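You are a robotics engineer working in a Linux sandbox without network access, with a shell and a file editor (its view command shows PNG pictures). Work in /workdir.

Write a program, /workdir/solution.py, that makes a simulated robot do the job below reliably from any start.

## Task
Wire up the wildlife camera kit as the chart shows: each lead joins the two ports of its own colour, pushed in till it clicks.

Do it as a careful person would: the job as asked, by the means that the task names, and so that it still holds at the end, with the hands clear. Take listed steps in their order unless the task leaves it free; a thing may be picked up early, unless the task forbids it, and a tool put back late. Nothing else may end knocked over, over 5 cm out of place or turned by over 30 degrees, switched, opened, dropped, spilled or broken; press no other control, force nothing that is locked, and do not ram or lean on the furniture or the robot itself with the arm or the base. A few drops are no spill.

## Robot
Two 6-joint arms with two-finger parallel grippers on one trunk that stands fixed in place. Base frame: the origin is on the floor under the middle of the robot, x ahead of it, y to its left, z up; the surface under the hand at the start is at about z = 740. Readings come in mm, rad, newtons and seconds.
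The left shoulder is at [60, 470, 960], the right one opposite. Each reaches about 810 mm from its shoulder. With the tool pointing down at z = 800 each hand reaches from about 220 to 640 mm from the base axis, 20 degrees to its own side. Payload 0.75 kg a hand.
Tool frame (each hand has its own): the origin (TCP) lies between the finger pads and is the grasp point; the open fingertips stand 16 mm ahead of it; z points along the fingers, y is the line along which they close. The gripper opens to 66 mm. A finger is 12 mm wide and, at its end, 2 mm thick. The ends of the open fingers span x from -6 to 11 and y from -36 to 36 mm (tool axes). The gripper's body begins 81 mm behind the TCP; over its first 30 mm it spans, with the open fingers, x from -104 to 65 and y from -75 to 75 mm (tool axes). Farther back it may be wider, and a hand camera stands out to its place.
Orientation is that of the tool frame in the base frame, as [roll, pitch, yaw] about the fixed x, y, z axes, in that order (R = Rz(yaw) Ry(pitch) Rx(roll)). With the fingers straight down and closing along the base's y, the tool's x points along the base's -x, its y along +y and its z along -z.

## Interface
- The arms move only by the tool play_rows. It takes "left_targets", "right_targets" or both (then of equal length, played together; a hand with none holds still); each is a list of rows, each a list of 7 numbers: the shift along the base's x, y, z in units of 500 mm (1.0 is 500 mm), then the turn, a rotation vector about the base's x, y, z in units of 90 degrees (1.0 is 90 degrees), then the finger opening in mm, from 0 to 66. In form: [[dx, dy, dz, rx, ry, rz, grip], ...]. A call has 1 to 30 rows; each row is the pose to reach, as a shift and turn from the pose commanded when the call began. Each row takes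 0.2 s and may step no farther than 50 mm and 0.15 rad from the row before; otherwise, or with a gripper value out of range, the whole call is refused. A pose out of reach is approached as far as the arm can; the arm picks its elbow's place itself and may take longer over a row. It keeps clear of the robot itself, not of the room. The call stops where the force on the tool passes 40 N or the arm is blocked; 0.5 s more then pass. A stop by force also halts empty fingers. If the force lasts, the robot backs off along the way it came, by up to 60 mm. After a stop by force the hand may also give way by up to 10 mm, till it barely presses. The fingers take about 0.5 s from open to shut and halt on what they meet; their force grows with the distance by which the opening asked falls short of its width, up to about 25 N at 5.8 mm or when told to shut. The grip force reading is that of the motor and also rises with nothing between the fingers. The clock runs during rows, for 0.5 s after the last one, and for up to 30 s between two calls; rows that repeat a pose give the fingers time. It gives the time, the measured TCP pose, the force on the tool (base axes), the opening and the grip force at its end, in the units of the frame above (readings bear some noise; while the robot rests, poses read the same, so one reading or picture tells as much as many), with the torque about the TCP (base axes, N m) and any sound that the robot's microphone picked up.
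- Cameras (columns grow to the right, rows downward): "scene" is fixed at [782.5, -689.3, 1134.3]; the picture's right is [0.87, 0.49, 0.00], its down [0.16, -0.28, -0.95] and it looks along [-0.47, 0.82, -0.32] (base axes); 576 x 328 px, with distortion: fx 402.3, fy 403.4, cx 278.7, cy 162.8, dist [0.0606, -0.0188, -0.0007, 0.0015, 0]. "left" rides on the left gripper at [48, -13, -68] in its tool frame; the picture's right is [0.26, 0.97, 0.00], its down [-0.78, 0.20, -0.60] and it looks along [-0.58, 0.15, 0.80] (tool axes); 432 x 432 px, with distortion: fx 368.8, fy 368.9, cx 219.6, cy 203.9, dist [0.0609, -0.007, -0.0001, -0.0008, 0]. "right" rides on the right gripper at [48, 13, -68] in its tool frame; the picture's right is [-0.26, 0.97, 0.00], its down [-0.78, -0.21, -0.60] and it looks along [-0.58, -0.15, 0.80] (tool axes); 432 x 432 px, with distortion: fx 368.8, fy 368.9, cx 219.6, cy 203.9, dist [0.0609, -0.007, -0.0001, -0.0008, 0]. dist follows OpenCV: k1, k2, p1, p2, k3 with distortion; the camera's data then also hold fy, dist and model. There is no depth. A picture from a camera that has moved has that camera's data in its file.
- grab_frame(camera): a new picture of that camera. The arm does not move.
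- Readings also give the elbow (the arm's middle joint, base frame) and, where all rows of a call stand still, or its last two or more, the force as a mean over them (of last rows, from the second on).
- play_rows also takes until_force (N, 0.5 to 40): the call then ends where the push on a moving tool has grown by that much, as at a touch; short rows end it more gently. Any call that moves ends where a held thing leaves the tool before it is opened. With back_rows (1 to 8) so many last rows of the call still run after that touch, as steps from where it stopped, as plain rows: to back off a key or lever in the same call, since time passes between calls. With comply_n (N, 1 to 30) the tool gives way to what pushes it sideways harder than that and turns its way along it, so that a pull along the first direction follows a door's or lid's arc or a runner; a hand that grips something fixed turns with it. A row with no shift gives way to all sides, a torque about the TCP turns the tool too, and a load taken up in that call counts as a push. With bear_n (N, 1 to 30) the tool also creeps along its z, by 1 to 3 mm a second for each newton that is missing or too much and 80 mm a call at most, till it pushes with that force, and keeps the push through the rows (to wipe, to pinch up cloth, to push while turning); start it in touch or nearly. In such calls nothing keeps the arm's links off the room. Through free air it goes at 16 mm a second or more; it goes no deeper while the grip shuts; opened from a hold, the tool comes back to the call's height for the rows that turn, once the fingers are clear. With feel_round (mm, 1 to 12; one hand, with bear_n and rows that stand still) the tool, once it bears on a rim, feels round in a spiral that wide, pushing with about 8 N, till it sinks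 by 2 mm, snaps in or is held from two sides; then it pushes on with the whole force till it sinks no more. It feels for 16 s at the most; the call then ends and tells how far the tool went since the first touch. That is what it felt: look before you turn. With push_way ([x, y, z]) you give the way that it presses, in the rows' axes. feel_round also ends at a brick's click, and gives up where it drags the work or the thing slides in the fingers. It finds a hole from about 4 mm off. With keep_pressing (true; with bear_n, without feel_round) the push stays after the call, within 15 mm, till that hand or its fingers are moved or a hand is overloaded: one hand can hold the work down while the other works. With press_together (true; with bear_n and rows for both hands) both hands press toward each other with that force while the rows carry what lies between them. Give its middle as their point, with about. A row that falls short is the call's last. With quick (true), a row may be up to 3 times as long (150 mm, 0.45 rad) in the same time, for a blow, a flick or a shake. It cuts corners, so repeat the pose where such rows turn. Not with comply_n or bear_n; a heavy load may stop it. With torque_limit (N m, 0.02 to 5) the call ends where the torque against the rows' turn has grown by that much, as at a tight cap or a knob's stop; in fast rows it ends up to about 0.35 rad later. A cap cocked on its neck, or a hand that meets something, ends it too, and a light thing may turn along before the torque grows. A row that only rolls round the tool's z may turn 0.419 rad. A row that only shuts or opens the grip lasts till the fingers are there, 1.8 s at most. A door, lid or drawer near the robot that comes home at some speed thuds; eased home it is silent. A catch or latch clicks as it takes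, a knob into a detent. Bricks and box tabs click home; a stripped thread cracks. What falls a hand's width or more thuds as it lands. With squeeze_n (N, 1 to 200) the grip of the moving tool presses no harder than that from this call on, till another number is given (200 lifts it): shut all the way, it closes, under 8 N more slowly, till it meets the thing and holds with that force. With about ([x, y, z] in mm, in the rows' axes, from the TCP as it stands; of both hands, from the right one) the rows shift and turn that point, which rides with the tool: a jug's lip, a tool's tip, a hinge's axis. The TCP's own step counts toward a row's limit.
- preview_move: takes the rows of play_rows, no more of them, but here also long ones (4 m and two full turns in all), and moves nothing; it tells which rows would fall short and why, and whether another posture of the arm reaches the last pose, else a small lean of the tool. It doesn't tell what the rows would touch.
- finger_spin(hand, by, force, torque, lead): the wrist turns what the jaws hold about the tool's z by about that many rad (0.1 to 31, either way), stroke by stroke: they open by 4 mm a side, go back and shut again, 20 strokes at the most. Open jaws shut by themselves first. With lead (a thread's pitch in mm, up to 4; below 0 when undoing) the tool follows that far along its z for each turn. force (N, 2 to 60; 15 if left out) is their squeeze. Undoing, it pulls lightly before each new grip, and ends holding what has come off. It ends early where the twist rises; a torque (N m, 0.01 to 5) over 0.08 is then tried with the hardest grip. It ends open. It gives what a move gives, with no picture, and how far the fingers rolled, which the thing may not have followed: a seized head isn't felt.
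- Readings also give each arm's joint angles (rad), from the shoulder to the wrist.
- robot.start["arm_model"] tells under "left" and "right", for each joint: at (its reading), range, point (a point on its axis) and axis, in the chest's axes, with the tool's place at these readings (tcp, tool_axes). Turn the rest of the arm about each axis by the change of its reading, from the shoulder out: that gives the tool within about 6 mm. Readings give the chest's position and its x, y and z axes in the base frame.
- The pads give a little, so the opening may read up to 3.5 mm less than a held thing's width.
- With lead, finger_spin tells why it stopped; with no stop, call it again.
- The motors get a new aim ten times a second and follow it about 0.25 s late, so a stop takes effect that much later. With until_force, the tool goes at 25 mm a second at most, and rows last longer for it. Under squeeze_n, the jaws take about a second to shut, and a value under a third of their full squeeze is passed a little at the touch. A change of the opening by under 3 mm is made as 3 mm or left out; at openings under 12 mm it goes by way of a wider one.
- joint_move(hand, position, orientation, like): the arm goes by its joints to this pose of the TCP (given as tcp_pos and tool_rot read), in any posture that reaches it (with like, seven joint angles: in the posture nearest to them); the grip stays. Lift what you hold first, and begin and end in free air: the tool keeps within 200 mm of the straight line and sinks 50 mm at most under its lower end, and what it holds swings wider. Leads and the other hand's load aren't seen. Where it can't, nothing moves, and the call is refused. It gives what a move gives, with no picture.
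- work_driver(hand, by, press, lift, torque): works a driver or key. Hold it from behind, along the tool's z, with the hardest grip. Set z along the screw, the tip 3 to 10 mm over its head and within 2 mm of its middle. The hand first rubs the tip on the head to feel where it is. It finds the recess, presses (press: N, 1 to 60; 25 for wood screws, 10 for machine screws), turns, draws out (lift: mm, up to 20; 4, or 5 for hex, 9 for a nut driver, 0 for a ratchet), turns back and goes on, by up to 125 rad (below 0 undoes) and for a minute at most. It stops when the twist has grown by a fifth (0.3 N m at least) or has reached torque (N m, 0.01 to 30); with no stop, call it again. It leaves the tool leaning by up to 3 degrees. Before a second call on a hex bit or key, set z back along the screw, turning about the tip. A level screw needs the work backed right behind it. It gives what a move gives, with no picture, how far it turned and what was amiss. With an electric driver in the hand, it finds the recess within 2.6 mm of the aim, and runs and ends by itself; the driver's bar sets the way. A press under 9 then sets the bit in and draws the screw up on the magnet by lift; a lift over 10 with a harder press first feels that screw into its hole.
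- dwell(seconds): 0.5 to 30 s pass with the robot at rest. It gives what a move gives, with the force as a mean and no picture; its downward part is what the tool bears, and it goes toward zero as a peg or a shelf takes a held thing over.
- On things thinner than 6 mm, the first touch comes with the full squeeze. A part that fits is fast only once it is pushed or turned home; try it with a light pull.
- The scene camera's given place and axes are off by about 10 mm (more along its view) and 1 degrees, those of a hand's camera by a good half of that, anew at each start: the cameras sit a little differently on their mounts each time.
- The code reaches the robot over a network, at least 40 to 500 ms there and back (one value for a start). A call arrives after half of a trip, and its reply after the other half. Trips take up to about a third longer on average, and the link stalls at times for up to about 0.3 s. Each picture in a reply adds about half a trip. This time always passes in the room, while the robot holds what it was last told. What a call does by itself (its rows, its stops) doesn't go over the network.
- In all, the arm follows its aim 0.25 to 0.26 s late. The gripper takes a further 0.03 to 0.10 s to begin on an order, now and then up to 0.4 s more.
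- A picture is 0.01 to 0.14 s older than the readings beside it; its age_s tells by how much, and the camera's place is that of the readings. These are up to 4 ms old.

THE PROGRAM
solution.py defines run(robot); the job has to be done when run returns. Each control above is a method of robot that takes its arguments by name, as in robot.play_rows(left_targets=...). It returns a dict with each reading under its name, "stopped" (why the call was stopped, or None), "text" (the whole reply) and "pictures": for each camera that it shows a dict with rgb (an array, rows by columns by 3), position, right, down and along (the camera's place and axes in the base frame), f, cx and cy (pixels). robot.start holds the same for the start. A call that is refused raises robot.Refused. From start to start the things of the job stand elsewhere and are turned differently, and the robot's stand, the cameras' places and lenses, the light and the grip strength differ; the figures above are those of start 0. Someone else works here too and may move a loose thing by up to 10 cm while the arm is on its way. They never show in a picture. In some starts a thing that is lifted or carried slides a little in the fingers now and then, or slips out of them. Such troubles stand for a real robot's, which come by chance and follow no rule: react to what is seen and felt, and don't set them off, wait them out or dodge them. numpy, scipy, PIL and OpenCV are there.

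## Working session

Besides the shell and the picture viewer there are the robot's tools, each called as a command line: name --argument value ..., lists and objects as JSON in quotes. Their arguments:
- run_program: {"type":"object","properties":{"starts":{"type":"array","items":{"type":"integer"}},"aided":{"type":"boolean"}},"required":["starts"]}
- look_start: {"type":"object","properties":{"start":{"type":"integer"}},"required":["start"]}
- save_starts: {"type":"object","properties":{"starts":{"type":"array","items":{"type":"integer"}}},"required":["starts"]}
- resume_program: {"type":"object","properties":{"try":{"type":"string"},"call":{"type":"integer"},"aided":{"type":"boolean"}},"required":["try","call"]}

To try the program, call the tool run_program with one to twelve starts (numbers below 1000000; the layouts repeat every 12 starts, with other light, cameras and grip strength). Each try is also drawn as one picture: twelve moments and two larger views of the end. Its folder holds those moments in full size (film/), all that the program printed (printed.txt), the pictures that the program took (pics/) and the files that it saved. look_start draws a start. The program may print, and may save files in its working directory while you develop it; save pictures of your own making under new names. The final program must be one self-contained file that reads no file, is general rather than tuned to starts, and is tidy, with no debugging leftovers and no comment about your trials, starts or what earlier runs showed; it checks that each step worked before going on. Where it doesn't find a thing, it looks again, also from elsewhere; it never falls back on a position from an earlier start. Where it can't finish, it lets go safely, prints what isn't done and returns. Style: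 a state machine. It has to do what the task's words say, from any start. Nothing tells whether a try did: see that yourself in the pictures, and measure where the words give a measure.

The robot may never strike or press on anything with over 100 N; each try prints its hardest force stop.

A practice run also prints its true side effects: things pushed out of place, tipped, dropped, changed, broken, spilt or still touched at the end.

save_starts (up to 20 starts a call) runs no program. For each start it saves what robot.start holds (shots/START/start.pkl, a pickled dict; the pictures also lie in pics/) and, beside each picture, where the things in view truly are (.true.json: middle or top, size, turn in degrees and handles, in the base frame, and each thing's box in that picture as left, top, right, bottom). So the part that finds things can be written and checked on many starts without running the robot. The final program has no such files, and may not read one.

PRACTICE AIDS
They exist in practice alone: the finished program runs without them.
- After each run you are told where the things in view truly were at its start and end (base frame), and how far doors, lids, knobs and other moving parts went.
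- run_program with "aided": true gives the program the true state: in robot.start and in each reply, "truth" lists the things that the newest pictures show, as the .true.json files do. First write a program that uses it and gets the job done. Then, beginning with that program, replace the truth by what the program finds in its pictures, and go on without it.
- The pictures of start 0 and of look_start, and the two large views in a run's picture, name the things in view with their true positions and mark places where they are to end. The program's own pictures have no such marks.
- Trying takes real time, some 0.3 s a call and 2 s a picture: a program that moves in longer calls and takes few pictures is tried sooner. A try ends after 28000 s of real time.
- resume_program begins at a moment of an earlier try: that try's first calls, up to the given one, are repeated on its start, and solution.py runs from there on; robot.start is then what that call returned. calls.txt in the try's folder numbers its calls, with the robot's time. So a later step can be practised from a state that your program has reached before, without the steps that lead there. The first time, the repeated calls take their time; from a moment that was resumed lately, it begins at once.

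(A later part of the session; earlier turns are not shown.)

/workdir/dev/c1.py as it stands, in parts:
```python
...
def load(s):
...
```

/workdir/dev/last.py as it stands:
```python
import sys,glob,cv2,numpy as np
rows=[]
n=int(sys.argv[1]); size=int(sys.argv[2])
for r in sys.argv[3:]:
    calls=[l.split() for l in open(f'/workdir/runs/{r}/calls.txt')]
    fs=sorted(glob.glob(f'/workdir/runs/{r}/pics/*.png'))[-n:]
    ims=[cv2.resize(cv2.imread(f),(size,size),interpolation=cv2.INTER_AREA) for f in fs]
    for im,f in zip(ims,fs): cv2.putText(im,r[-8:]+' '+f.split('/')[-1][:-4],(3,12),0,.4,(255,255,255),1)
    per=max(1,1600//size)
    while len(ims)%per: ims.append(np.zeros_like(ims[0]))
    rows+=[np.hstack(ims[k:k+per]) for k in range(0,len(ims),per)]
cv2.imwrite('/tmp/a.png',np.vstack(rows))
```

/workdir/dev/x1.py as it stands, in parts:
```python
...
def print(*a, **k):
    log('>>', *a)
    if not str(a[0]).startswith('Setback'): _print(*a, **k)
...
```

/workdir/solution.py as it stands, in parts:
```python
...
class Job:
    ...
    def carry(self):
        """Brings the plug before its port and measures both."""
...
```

View /tmp/a.png

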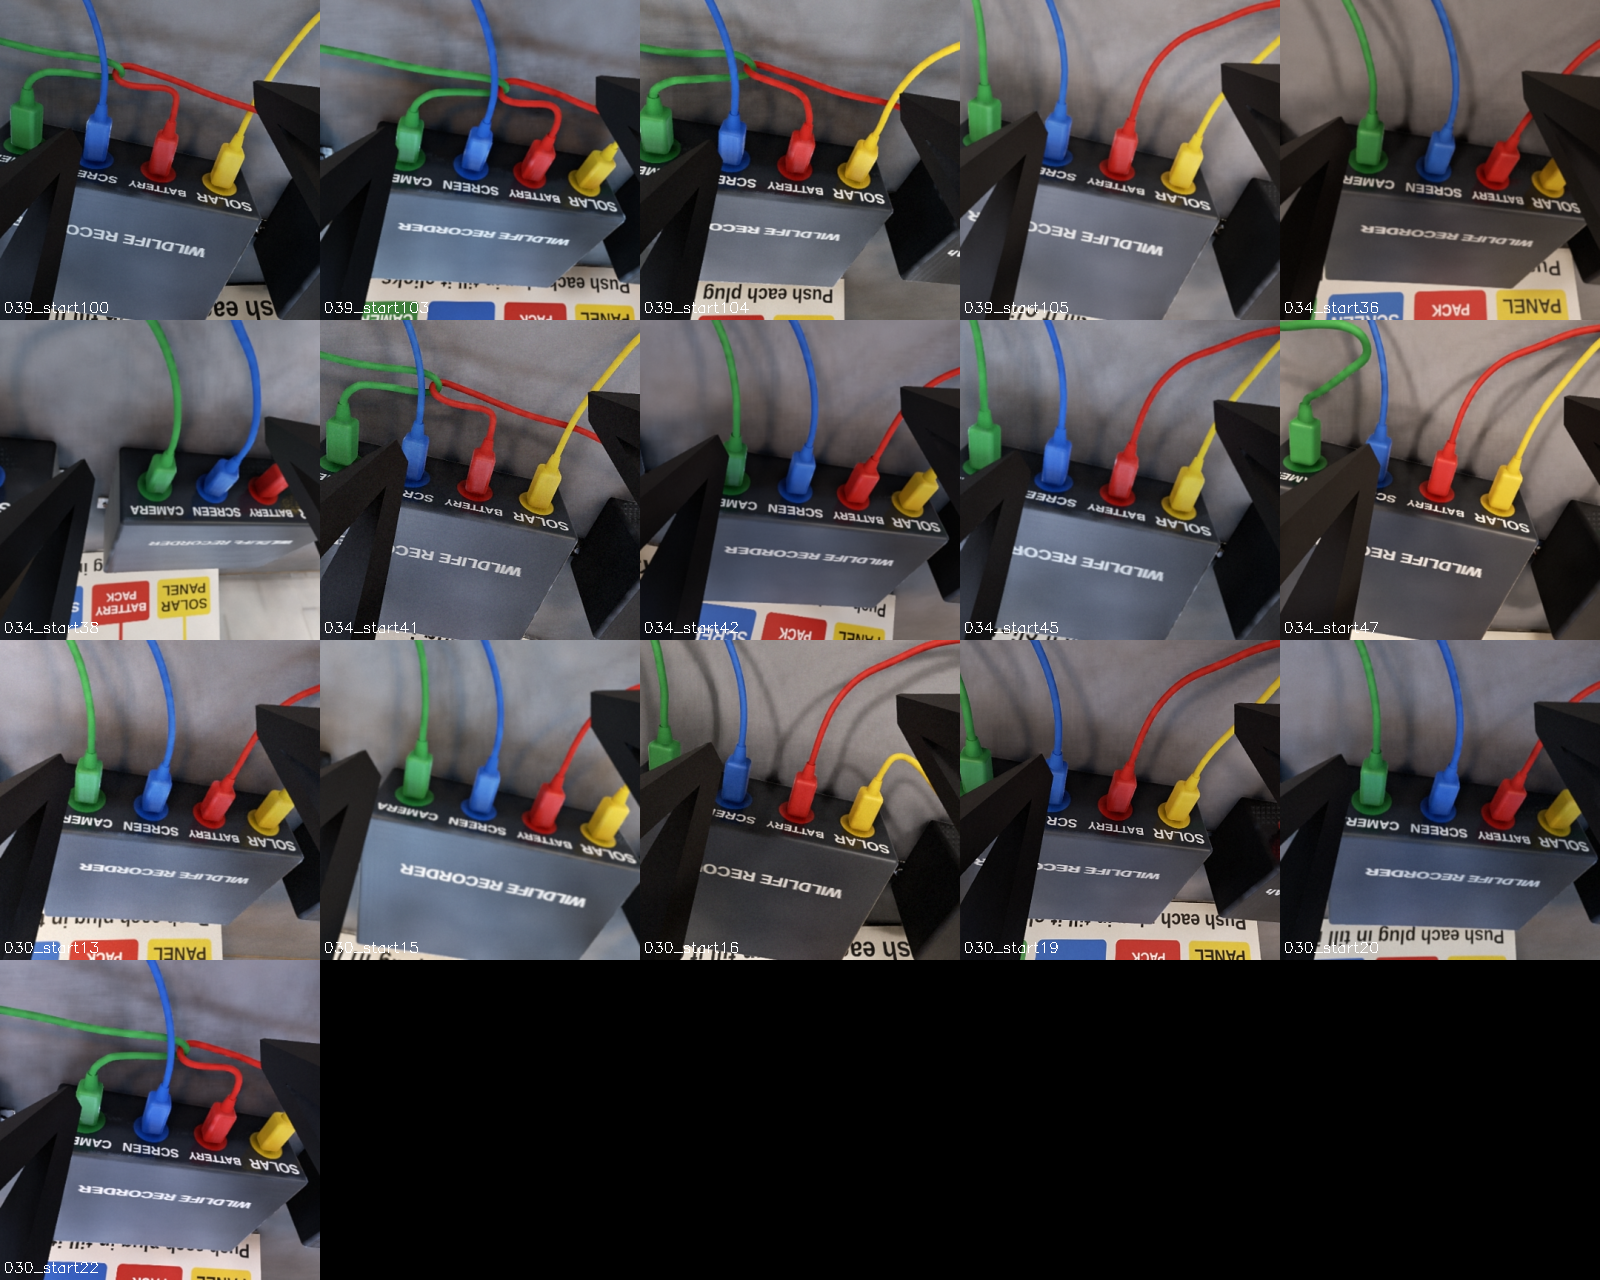

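run_program --starts '[106,107,108,109,110,111]'

```text
start 106: the program ran to its end; ended at 807 s after 517 calls; force stops 0; side effects: none; picture: runs/040_start106/film.png
truly, at the start (base frame, mm): blue lead middle [387.0, -132.0, 744.0]; blue plug middle [268.0, -30.0, 747.0], turned -44.0 degrees; blue plug middle [505.0, -235.0, 747.0], turned -41.0 degrees; yellow lead middle [307.0, 87.0, 743.0]; yellow plug middle [201.0, 268.0, 747.0], turned -63.0 degrees; yellow plug middle [407.0, -99.0, 747.0], turned -66.0 degrees; red lead middle [347.0, 50.0, 745.0]; red plug middle [228.0, 165.0, 747.0], turned -65.0 degrees; red plug middle [455.0, -72.0, 747.0], turned -17.0 degrees; green lead middle [436.0, 12.0, 743.0]; green plug middle [313.0, 179.0, 747.0], turned -60.0 degrees; green plug middle [559.0, -154.0, 747.0], turned -57.0 degrees; wiring chart middle [687.0, 309.0, 873.0], turned -44.0 degrees
truly, at the end (base frame, mm): blue lead middle [451.0, -44.0, 765.0]; blue plug middle [452.0, 66.0, 776.0], turned 126.0 degrees; blue plug middle [563.0, -45.0, 776.0], turned 135.0 degrees; yellow lead middle [240.0, 145.0, 757.0]; yellow plug middle [230.0, 300.0, 776.0], turned 135.0 degrees; yellow plug middle [393.0, 137.0, 776.0], turned 141.0 degrees; red lead middle [363.0, 98.0, 766.0]; red plug middle [317.0, 211.0, 776.0], turned 135.0 degrees; red plug middle [425.0, 103.0, 776.0], turned 135.0 degrees; green lead middle [505.0, -51.0, 769.0]; green plug middle [484.0, 34.0, 776.0], turned 11.0 degrees; green plug middle [651.0, -133.0, 776.0], turned 168.0 degrees

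start 107: the program ran to its end; ended at 970 s after 598 calls; force stops 1, the hardest at 40 N; side effects: none; picture: runs/040_start107/film.png
truly, at the start (base frame, mm): blue lead middle [247.0, -131.0, 744.0]; blue plug middle [253.0, 26.0, 747.0], turned -96.0 degrees; blue plug middle [242.0, -287.0, 747.0], turned -92.0 degrees; yellow lead middle [281.0, -50.0, 743.0]; yellow plug middle [276.0, 165.0, 747.0], turned -95.0 degrees; yellow plug middle [286.0, -265.0, 747.0], turned -89.0 degrees; red lead middle [325.0, -269.0, 744.0]; red plug middle [323.0, -104.0, 747.0], turned -88.0 degrees; red plug middle [327.0, -434.0, 747.0], turned -93.0 degrees; green lead middle [404.0, -153.0, 743.0]; green plug middle [405.0, 54.0, 747.0], turned -97.0 degrees; green plug middle [404.0, -360.0, 747.0], turned -94.0 degrees
truly, at the end (base frame, mm): blue lead middle [338.0, -249.0, 767.0]; blue plug middle [416.0, -173.0, 777.0], turned -107.0 degrees; blue plug middle [417.0, -330.0, 776.0], turned -125.0 degrees; yellow lead middle [322.0, 33.0, 758.0]; yellow plug middle [425.0, 150.0, 776.0], turned -87.0 degrees; yellow plug middle [425.0, -81.0, 776.0], turned -85.0 degrees; red lead middle [337.0, -49.0, 762.0]; red plug middle [424.0, 25.0, 776.0], turned -86.0 degrees; red plug middle [424.0, -127.0, 776.0], turned -93.0 degrees; green lead middle [364.0, -296.0, 773.0]; green plug middle [416.0, -219.0, 776.0], turned -90.0 degrees; green plug middle [417.0, -455.0, 776.0], turned -91.0 degrees
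Setback in regrip: the green plug is not where it was seen
Setback in carry: the right hand was stopped: stopped in row 4 (right hand): the force on the tool passed its limit at 40 N (the readings are from after the stop); the commanded pose is now the measured one

start 108: the program ran to its end; ended at 731 s after 438 calls; force stops 0; side effects: none; picture: runs/040_start108/film.png
truly, at the start (base frame, mm): blue lead middle [337.0, -89.0, 744.0]; blue plug middle [224.0, 20.0, 747.0], turned -47.0 degrees; blue plug middle [450.0, -197.0, 747.0], turned -44.0 degrees; yellow lead middle [371.0, -44.0, 743.0]; yellow plug middle [228.0, 116.0, 747.0], turned -55.0 degrees; yellow plug middle [515.0, -204.0, 747.0], turned -48.0 degrees; red lead middle [365.0, 113.0, 744.0]; red plug middle [258.0, 239.0, 747.0], turned -53.0 degrees; red plug middle [474.0, -10.0, 747.0], turned -56.0 degrees; green lead middle [497.0, 3.0, 743.0]; green plug middle [363.0, 161.0, 747.0], turned -58.0 degrees; green plug middle [638.0, -149.0, 747.0], turned -50.0 degrees; wiring chart middle [641.0, 300.0, 873.0], turned -34.0 degrees
truly, at the end (base frame, mm): blue lead middle [451.0, -44.0, 766.0]; blue plug middle [452.0, 66.0, 776.0], turned -159.0 degrees; blue plug middle [563.0, -45.0, 776.0], turned -138.0 degrees; yellow lead middle [240.0, 145.0, 758.0]; yellow plug middle [230.0, 300.0, 776.0], turned 135.0 degrees; yellow plug middle [392.0, 136.0, 776.0], turned 126.0 degrees; red lead middle [309.0, 99.0, 763.0]; red plug middle [318.0, 212.0, 776.0], turned -43.0 degrees; red plug middle [426.0, 105.0, 776.0], turned 124.0 degrees; green lead middle [505.0, -118.0, 757.0]; green plug middle [485.0, 34.0, 776.0], turned 0.0 degrees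; green plug middle [651.0, -134.0, 776.0], turned 92.0 degrees

start 109: the program ran to its end; ended at 823 s after 478 calls; force stops 0; side effects: none; picture: runs/040_start109/film.png
truly, at the start (base frame, mm): blue lead middle [355.0, -93.0, 744.0]; blue plug middle [243.0, 18.0, 747.0], turned -48.0 degrees; blue plug middle [466.0, -203.0, 747.0], turned -45.0 degrees; yellow lead middle [438.0, -96.0, 743.0]; yellow plug middle [285.0, 55.0, 747.0], turned -51.0 degrees; yellow plug middle [591.0, -247.0, 747.0], turned -45.0 degrees; red lead middle [391.0, 5.0, 744.0]; red plug middle [275.0, 123.0, 747.0], turned -44.0 degrees; red plug middle [507.0, -112.0, 747.0], turned -49.0 degrees; green lead middle [415.0, 66.0, 743.0]; green plug middle [262.0, 204.0, 747.0], turned -49.0 degrees; green plug middle [569.0, -73.0, 747.0], turned -46.0 degrees
truly, at the end (base frame, mm): blue lead middle [451.0, -44.0, 765.0]; blue plug middle [452.0, 66.0, 775.0], turned 74.0 degrees; blue plug middle [563.0, -45.0, 776.0], turned -70.0 degrees; yellow lead middle [240.0, 145.0, 757.0]; yellow plug middle [229.0, 300.0, 776.0], turned 135.0 degrees; yellow plug middle [393.0, 137.0, 776.0], turned -41.0 degrees; red lead middle [309.0, 98.0, 762.0]; red plug middle [318.0, 211.0, 776.0], turned -42.0 degrees; red plug middle [425.0, 104.0, 776.0], turned 134.0 degrees; green lead middle [502.0, -117.0, 758.0]; green plug middle [485.0, 33.0, 776.0], turned 71.0 degrees; green plug middle [652.0, -133.0, 776.0], turned -51.0 degrees

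start 110: the program ran to its end; ended at 689 s after 457 calls; force stops 0; side effects: wild yellow lead is still touched; picture: runs/040_start110/film.png
truly, at the start (base frame, mm): blue lead middle [361.0, -27.0, 744.0]; blue plug middle [250.0, 84.0, 747.0], turned -49.0 degrees; blue plug middle [472.0, -138.0, 747.0], turned -45.0 degrees; yellow lead middle [317.0, 149.0, 743.0]; yellow plug middle [211.0, 333.0, 747.0], turned -66.0 degrees; yellow plug middle [424.0, -36.0, 747.0], turned -65.0 degrees; red lead middle [349.0, 106.0, 746.0]; red plug middle [218.0, 206.0, 747.0], turned -83.0 degrees; red plug middle [483.0, 9.0, 747.0], turned -49.0 degrees; green lead middle [389.0, 92.0, 743.0]; green plug middle [254.0, 240.0, 748.0], turned -33.0 degrees; green plug middle [515.0, -66.0, 747.0], turned -53.0 degrees
truly, at the end (base frame, mm): blue lead middle [450.0, 28.0, 766.0]; blue plug middle [451.0, 137.0, 776.0], turned 133.0 degrees; blue plug middle [563.0, 26.0, 776.0], turned -87.0 degrees; yellow lead middle [232.0, 235.0, 761.0]; yellow plug middle [229.0, 370.0, 776.0], turned 135.0 degrees; yellow plug middle [393.0, 208.0, 776.0], turned 137.0 degrees; red lead middle [311.0, 168.0, 762.0]; red plug middle [318.0, 283.0, 776.0], turned 133.0 degrees; red plug middle [425.0, 175.0, 776.0], turned 136.0 degrees; green lead middle [502.0, -45.0, 757.0]; green plug middle [485.0, 104.0, 776.0], turned -58.0 degrees; green plug middle [652.0, -62.0, 776.0], turned -97.0 degrees
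Setback in carry: held like this, the yellow plug cannot reach its port

start 111: the program ran to its end; ended at 813 s after 550 calls; force stops 0; side effects: none; picture: runs/040_start111/film.png
truly, at the start (base frame, mm): blue lead middle [309.0, 36.0, 744.0]; blue plug middle [424.0, 142.0, 747.0], turned -141.0 degrees; blue plug middle [194.0, -71.0, 747.0], turned -137.0 degrees; yellow lead middle [465.0, 12.0, 744.0]; yellow plug middle [596.0, 182.0, 747.0], turned -134.0 degrees; yellow plug middle [337.0, -160.0, 748.0], turned -129.0 degrees; red lead middle [332.0, -45.0, 744.0]; red plug middle [456.0, 64.0, 747.0], turned -137.0 degrees; red plug middle [208.0, -154.0, 747.0], turned -142.0 degrees; green lead middle [382.0, -88.0, 743.0]; green plug middle [529.0, 55.0, 747.0], turned -139.0 degrees; green plug middle [231.0, -227.0, 747.0], turned -138.0 degrees; wiring chart middle [608.0, -397.0, 873.0], turned -141.0 degrees
truly, at the end (base frame, mm): blue lead middle [310.0, -98.0, 765.0]; blue plug middle [419.0, -99.0, 776.0], turned -52.0 degrees; blue plug middle [309.0, -210.0, 776.0], turned 45.0 degrees; yellow lead middle [498.0, 114.0, 758.0]; yellow plug middle [654.0, 124.0, 776.0], turned -135.0 degrees; yellow plug middle [491.0, -40.0, 776.0], turned 47.0 degrees; red lead middle [452.0, 42.0, 761.0]; red plug middle [565.0, 36.0, 776.0], turned -115.0 degrees; red plug middle [458.0, -72.0, 776.0], turned 44.0 degrees; green lead middle [236.0, -150.0, 757.0]; green plug middle [387.0, -131.0, 776.0], turned -135.0 degrees; green plug middle [220.0, -298.0, 776.0], turned 45.0 degrees; wiring chart middle [608.0, -397.0, 873.0], turned -141.0 degrees
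```

View /workdir/runs/040_start110/film.png

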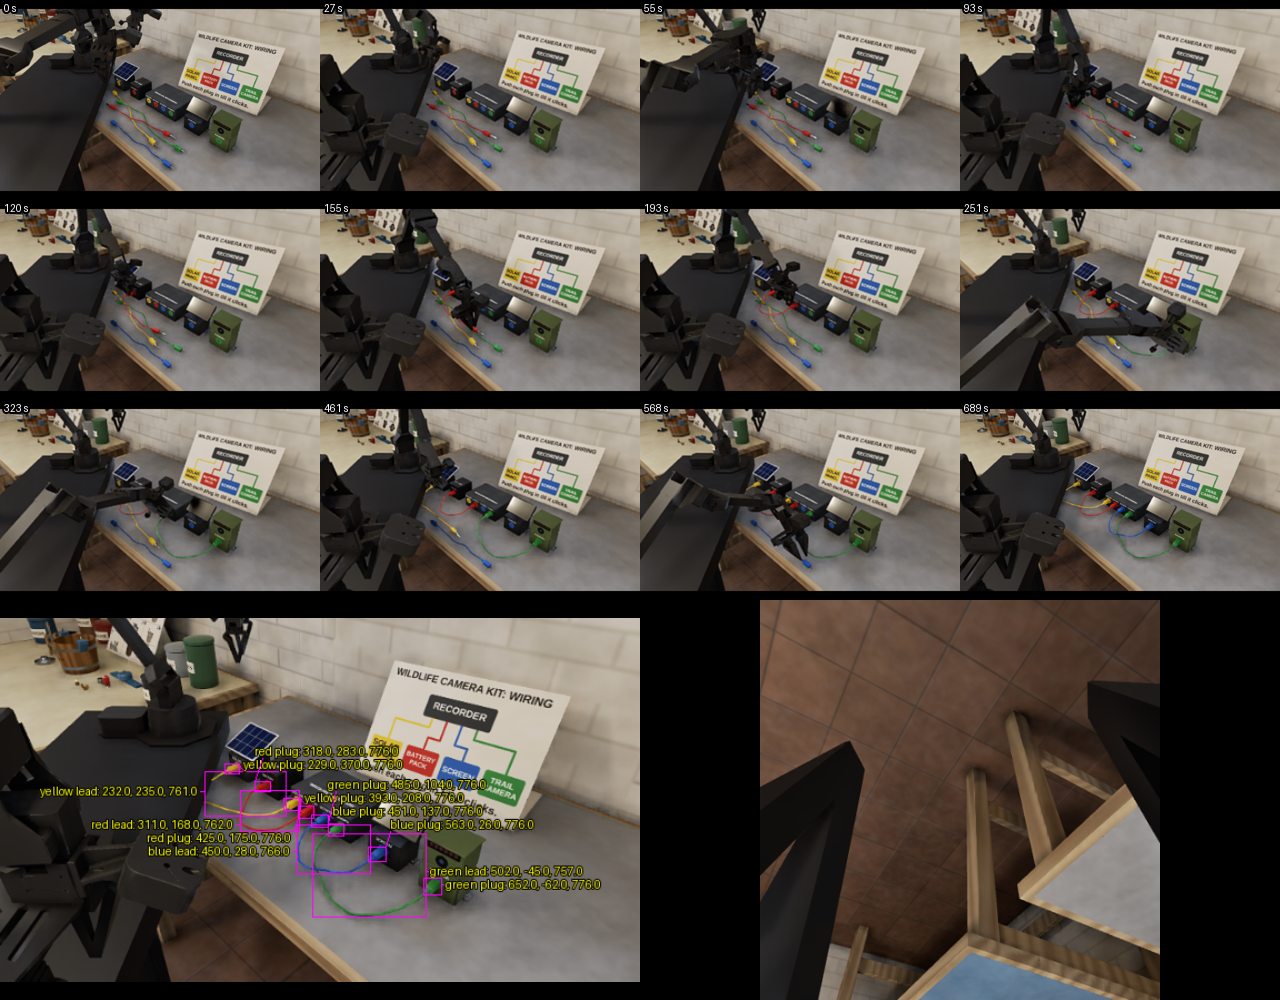

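```bash
cd /workdir && cp solution.py /tmp/final_v1.py && cp -r src /tmp/src_v5
tail -8 runs/040_start110/calls.txt; python3 dev/last.py 8 400 040_start110
```

```text
450 679.7 s play_rows
451 679.8 s grab_frame
452 681.8 s play_rows
453 681.9 s grab_frame
454 684.7 s play_rows
455 684.8 s grab_frame
456 688.2 s play_rows
457 689.1 s joint_move
```

View /tmp/a.png

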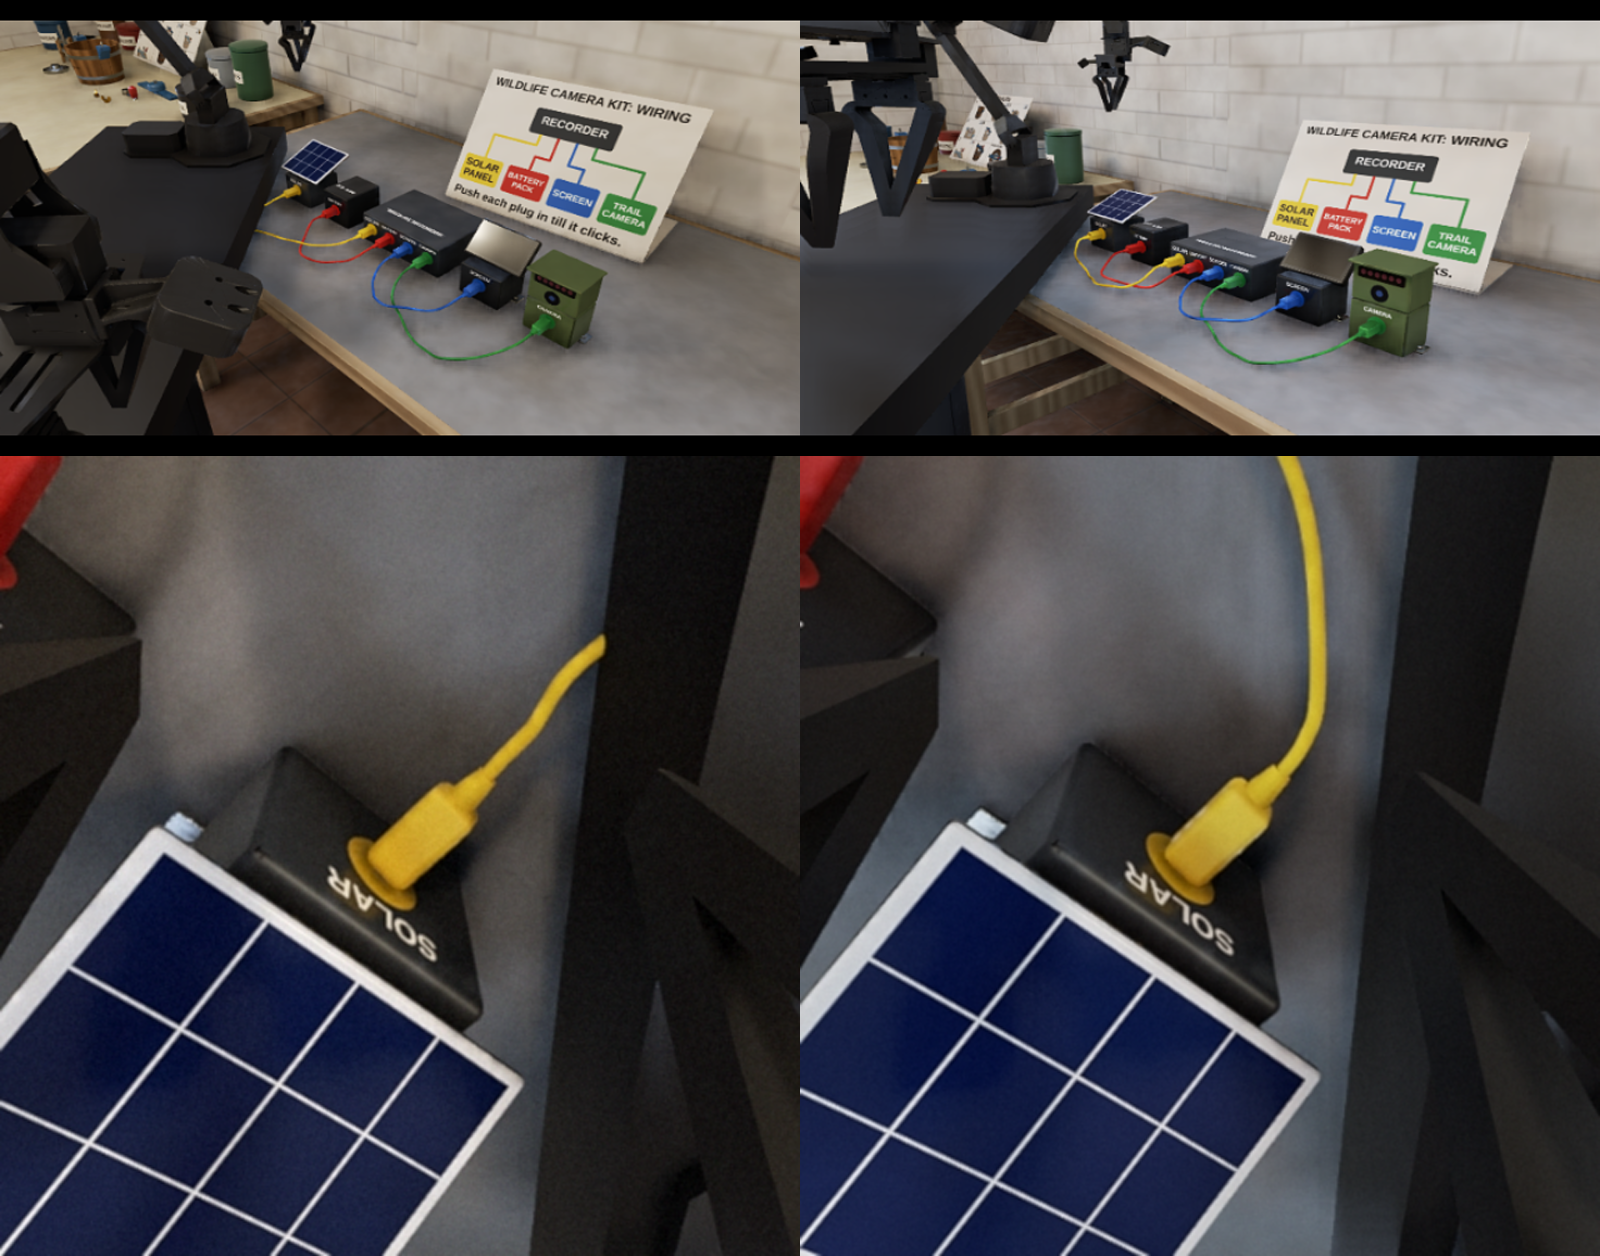

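```bash
cd /workdir && python3 - <<'E'
import pickle,glob,cv2,numpy as np
r=pickle.load(open('runs/034_start38/rec.pkl','rb'))
for x in r[::-1]:
    t=[o for o in (x[2].get('truth') or []) if o['name']=='yellow lead']
    if t: print(t); break
ims=[]
for run in ('040_start110','034_start38'):
    f=sorted(glob.glob(f'runs/{run}/film/*.png'))[-1]; im=cv2.imread(f); print(f,im.shape)
    ims.append(im)
a=[cv2.resize(im,(800,456),interpolation=cv2.INTER_CUBIC) for im in ims]
b=[]
for run in ('040_start110','034_start38'):
    f=sorted(glob.glob(f'runs/{run}/pics/*.png'))[-1]; b.append(cv2.resize(cv2.imread(f),(800,800),interpolation=cv2.INTER_CUBIC))
cv2.imwrite('/tmp/a.png',np.vstack([np.hstack(a),np.hstack(b)]))
E
```

```text
[{'name': 'yellow lead', 'centre': [264.0, 208.0, 757.0], 'corners': [[319.0, 119.0, 759.0], [369.0, 183.0, 776.0], [206.0, 347.0, 776.0], [196.0, 317.0, 769.0]], 'top_z': 776.0}]
runs/040_start110/film/11_689s.png (400, 640, 3)
runs/034_start38/film/11_864s.png (400, 640, 3)
```

View /tmp/a.png

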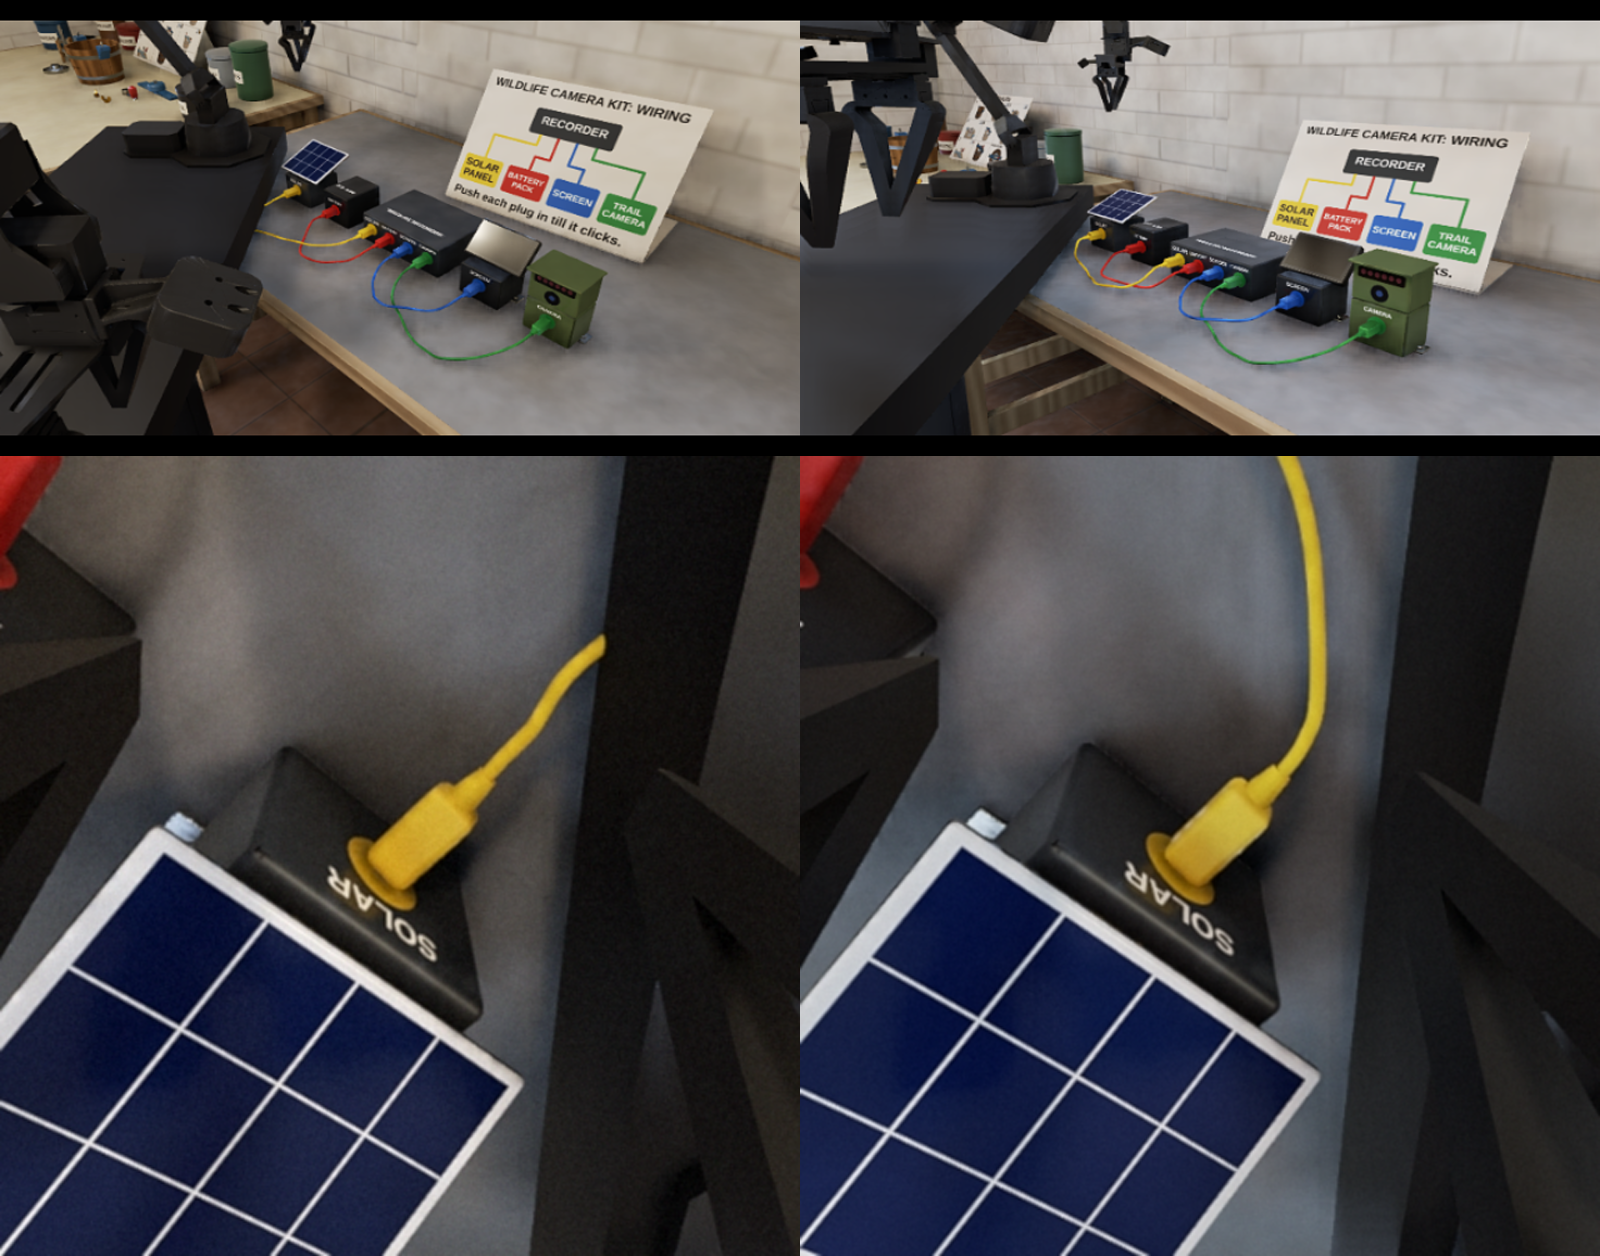

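```bash
cd /workdir && python3 - <<'E'
import pickle,glob,cv2,numpy as np
ims=[]
for run in ('039_start103','040_start106','040_start108','040_start109','034_start36','030_start13','030_start19','030_start22','039_start104','030_start20'):
    f=sorted(glob.glob(f'runs/{run}/pics/*.png'))[-1]; im=cv2.resize(cv2.imread(f),(400,400),interpolation=cv2.INTER_CUBIC); cv2.putText(im,run,(3,392),0,.5,(255,255,255),1); ims.append(im)
for run in ('040_start111','030_start15'):
    f=sorted(glob.glob(f'runs/{run}/film/*.png'))[-1]; im=cv2.resize(cv2.imread(f),(400,400),interpolation=cv2.INTER_CUBIC); cv2.putText(im,run,(3,392),0,.5,(255,255,255),1); ims.append(im)
cv2.imwrite('/tmp/a.png',np.vstack([np.hstack(ims[k:k+4]) for k in range(0,12,4)]))
for run in sorted(glob.glob('runs/03[0-4]_*')):
    try: r=pickle.load(open(run+'/rec.pkl','rb'))
    except Exception: continue
    for name in ('yellow lead','green lead'):
        for x in r[::-1]:
            t=[o for o in (x[2].get('truth') or []) if o['name']==name]
            if t:
                if min(c[0] for c in t[0]['corners'])<235: print(run[5:],name,t[0]['centre'],t[0]['corners'])
                break
E
```

```text
030_start13 yellow lead [254.0, 142.0, 764.0] [[290.0, 73.0, 750.0], [370.0, 114.0, 776.0], [206.0, 277.0, 777.0], [194.0, 247.0, 779.0]]
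030_start15 green lead [237.0, -149.0, 756.0] [[173.0, -201.0, 753.0], [203.0, -280.0, 776.0], [369.0, -113.0, 775.0], [304.0, -80.0, 759.0]]
030_start19 yellow lead [239.0, 142.0, 767.0] [[285.0, 79.0, 757.0], [370.0, 114.0, 775.0], [206.0, 277.0, 776.0], [177.0, 197.0, 771.0]]
030_start20 yellow lead [277.0, 108.0, 757.0] [[327.0, 38.0, 758.0], [405.0, 78.0, 777.0], [242.0, 242.0, 776.0], [213.0, 180.0, 758.0]]
030_start22 yellow lead [277.0, 148.0, 758.0] [[316.0, 50.0, 765.0], [370.0, 114.0, 776.0], [206.0, 277.0, 776.0], [197.0, 256.0, 773.0]]
032_start13 yellow lead [247.0, 150.0, 779.0] [[292.0, 84.0, 762.0], [370.0, 114.0, 776.0], [206.0, 277.0, 777.0], [183.0, 244.0, 784.0]]
033_start15 green lead [237.0, -149.0, 756.0] [[173.0, -201.0, 753.0], [203.0, -280.0, 776.0], [369.0, -113.0, 775.0], [304.0, -80.0, 758.0]]
034_start36 yellow lead [239.0, 146.0, 757.0] [[290.0, 77.0, 757.0], [370.0, 114.0, 776.0], [206.0, 277.0, 776.0], [172.0, 218.0, 760.0]]
034_start38 yellow lead [264.0, 208.0, 757.0] [[319.0, 119.0, 759.0], [369.0, 183.0, 776.0], [206.0, 347.0, 776.0], [196.0, 317.0, 769.0]]
```

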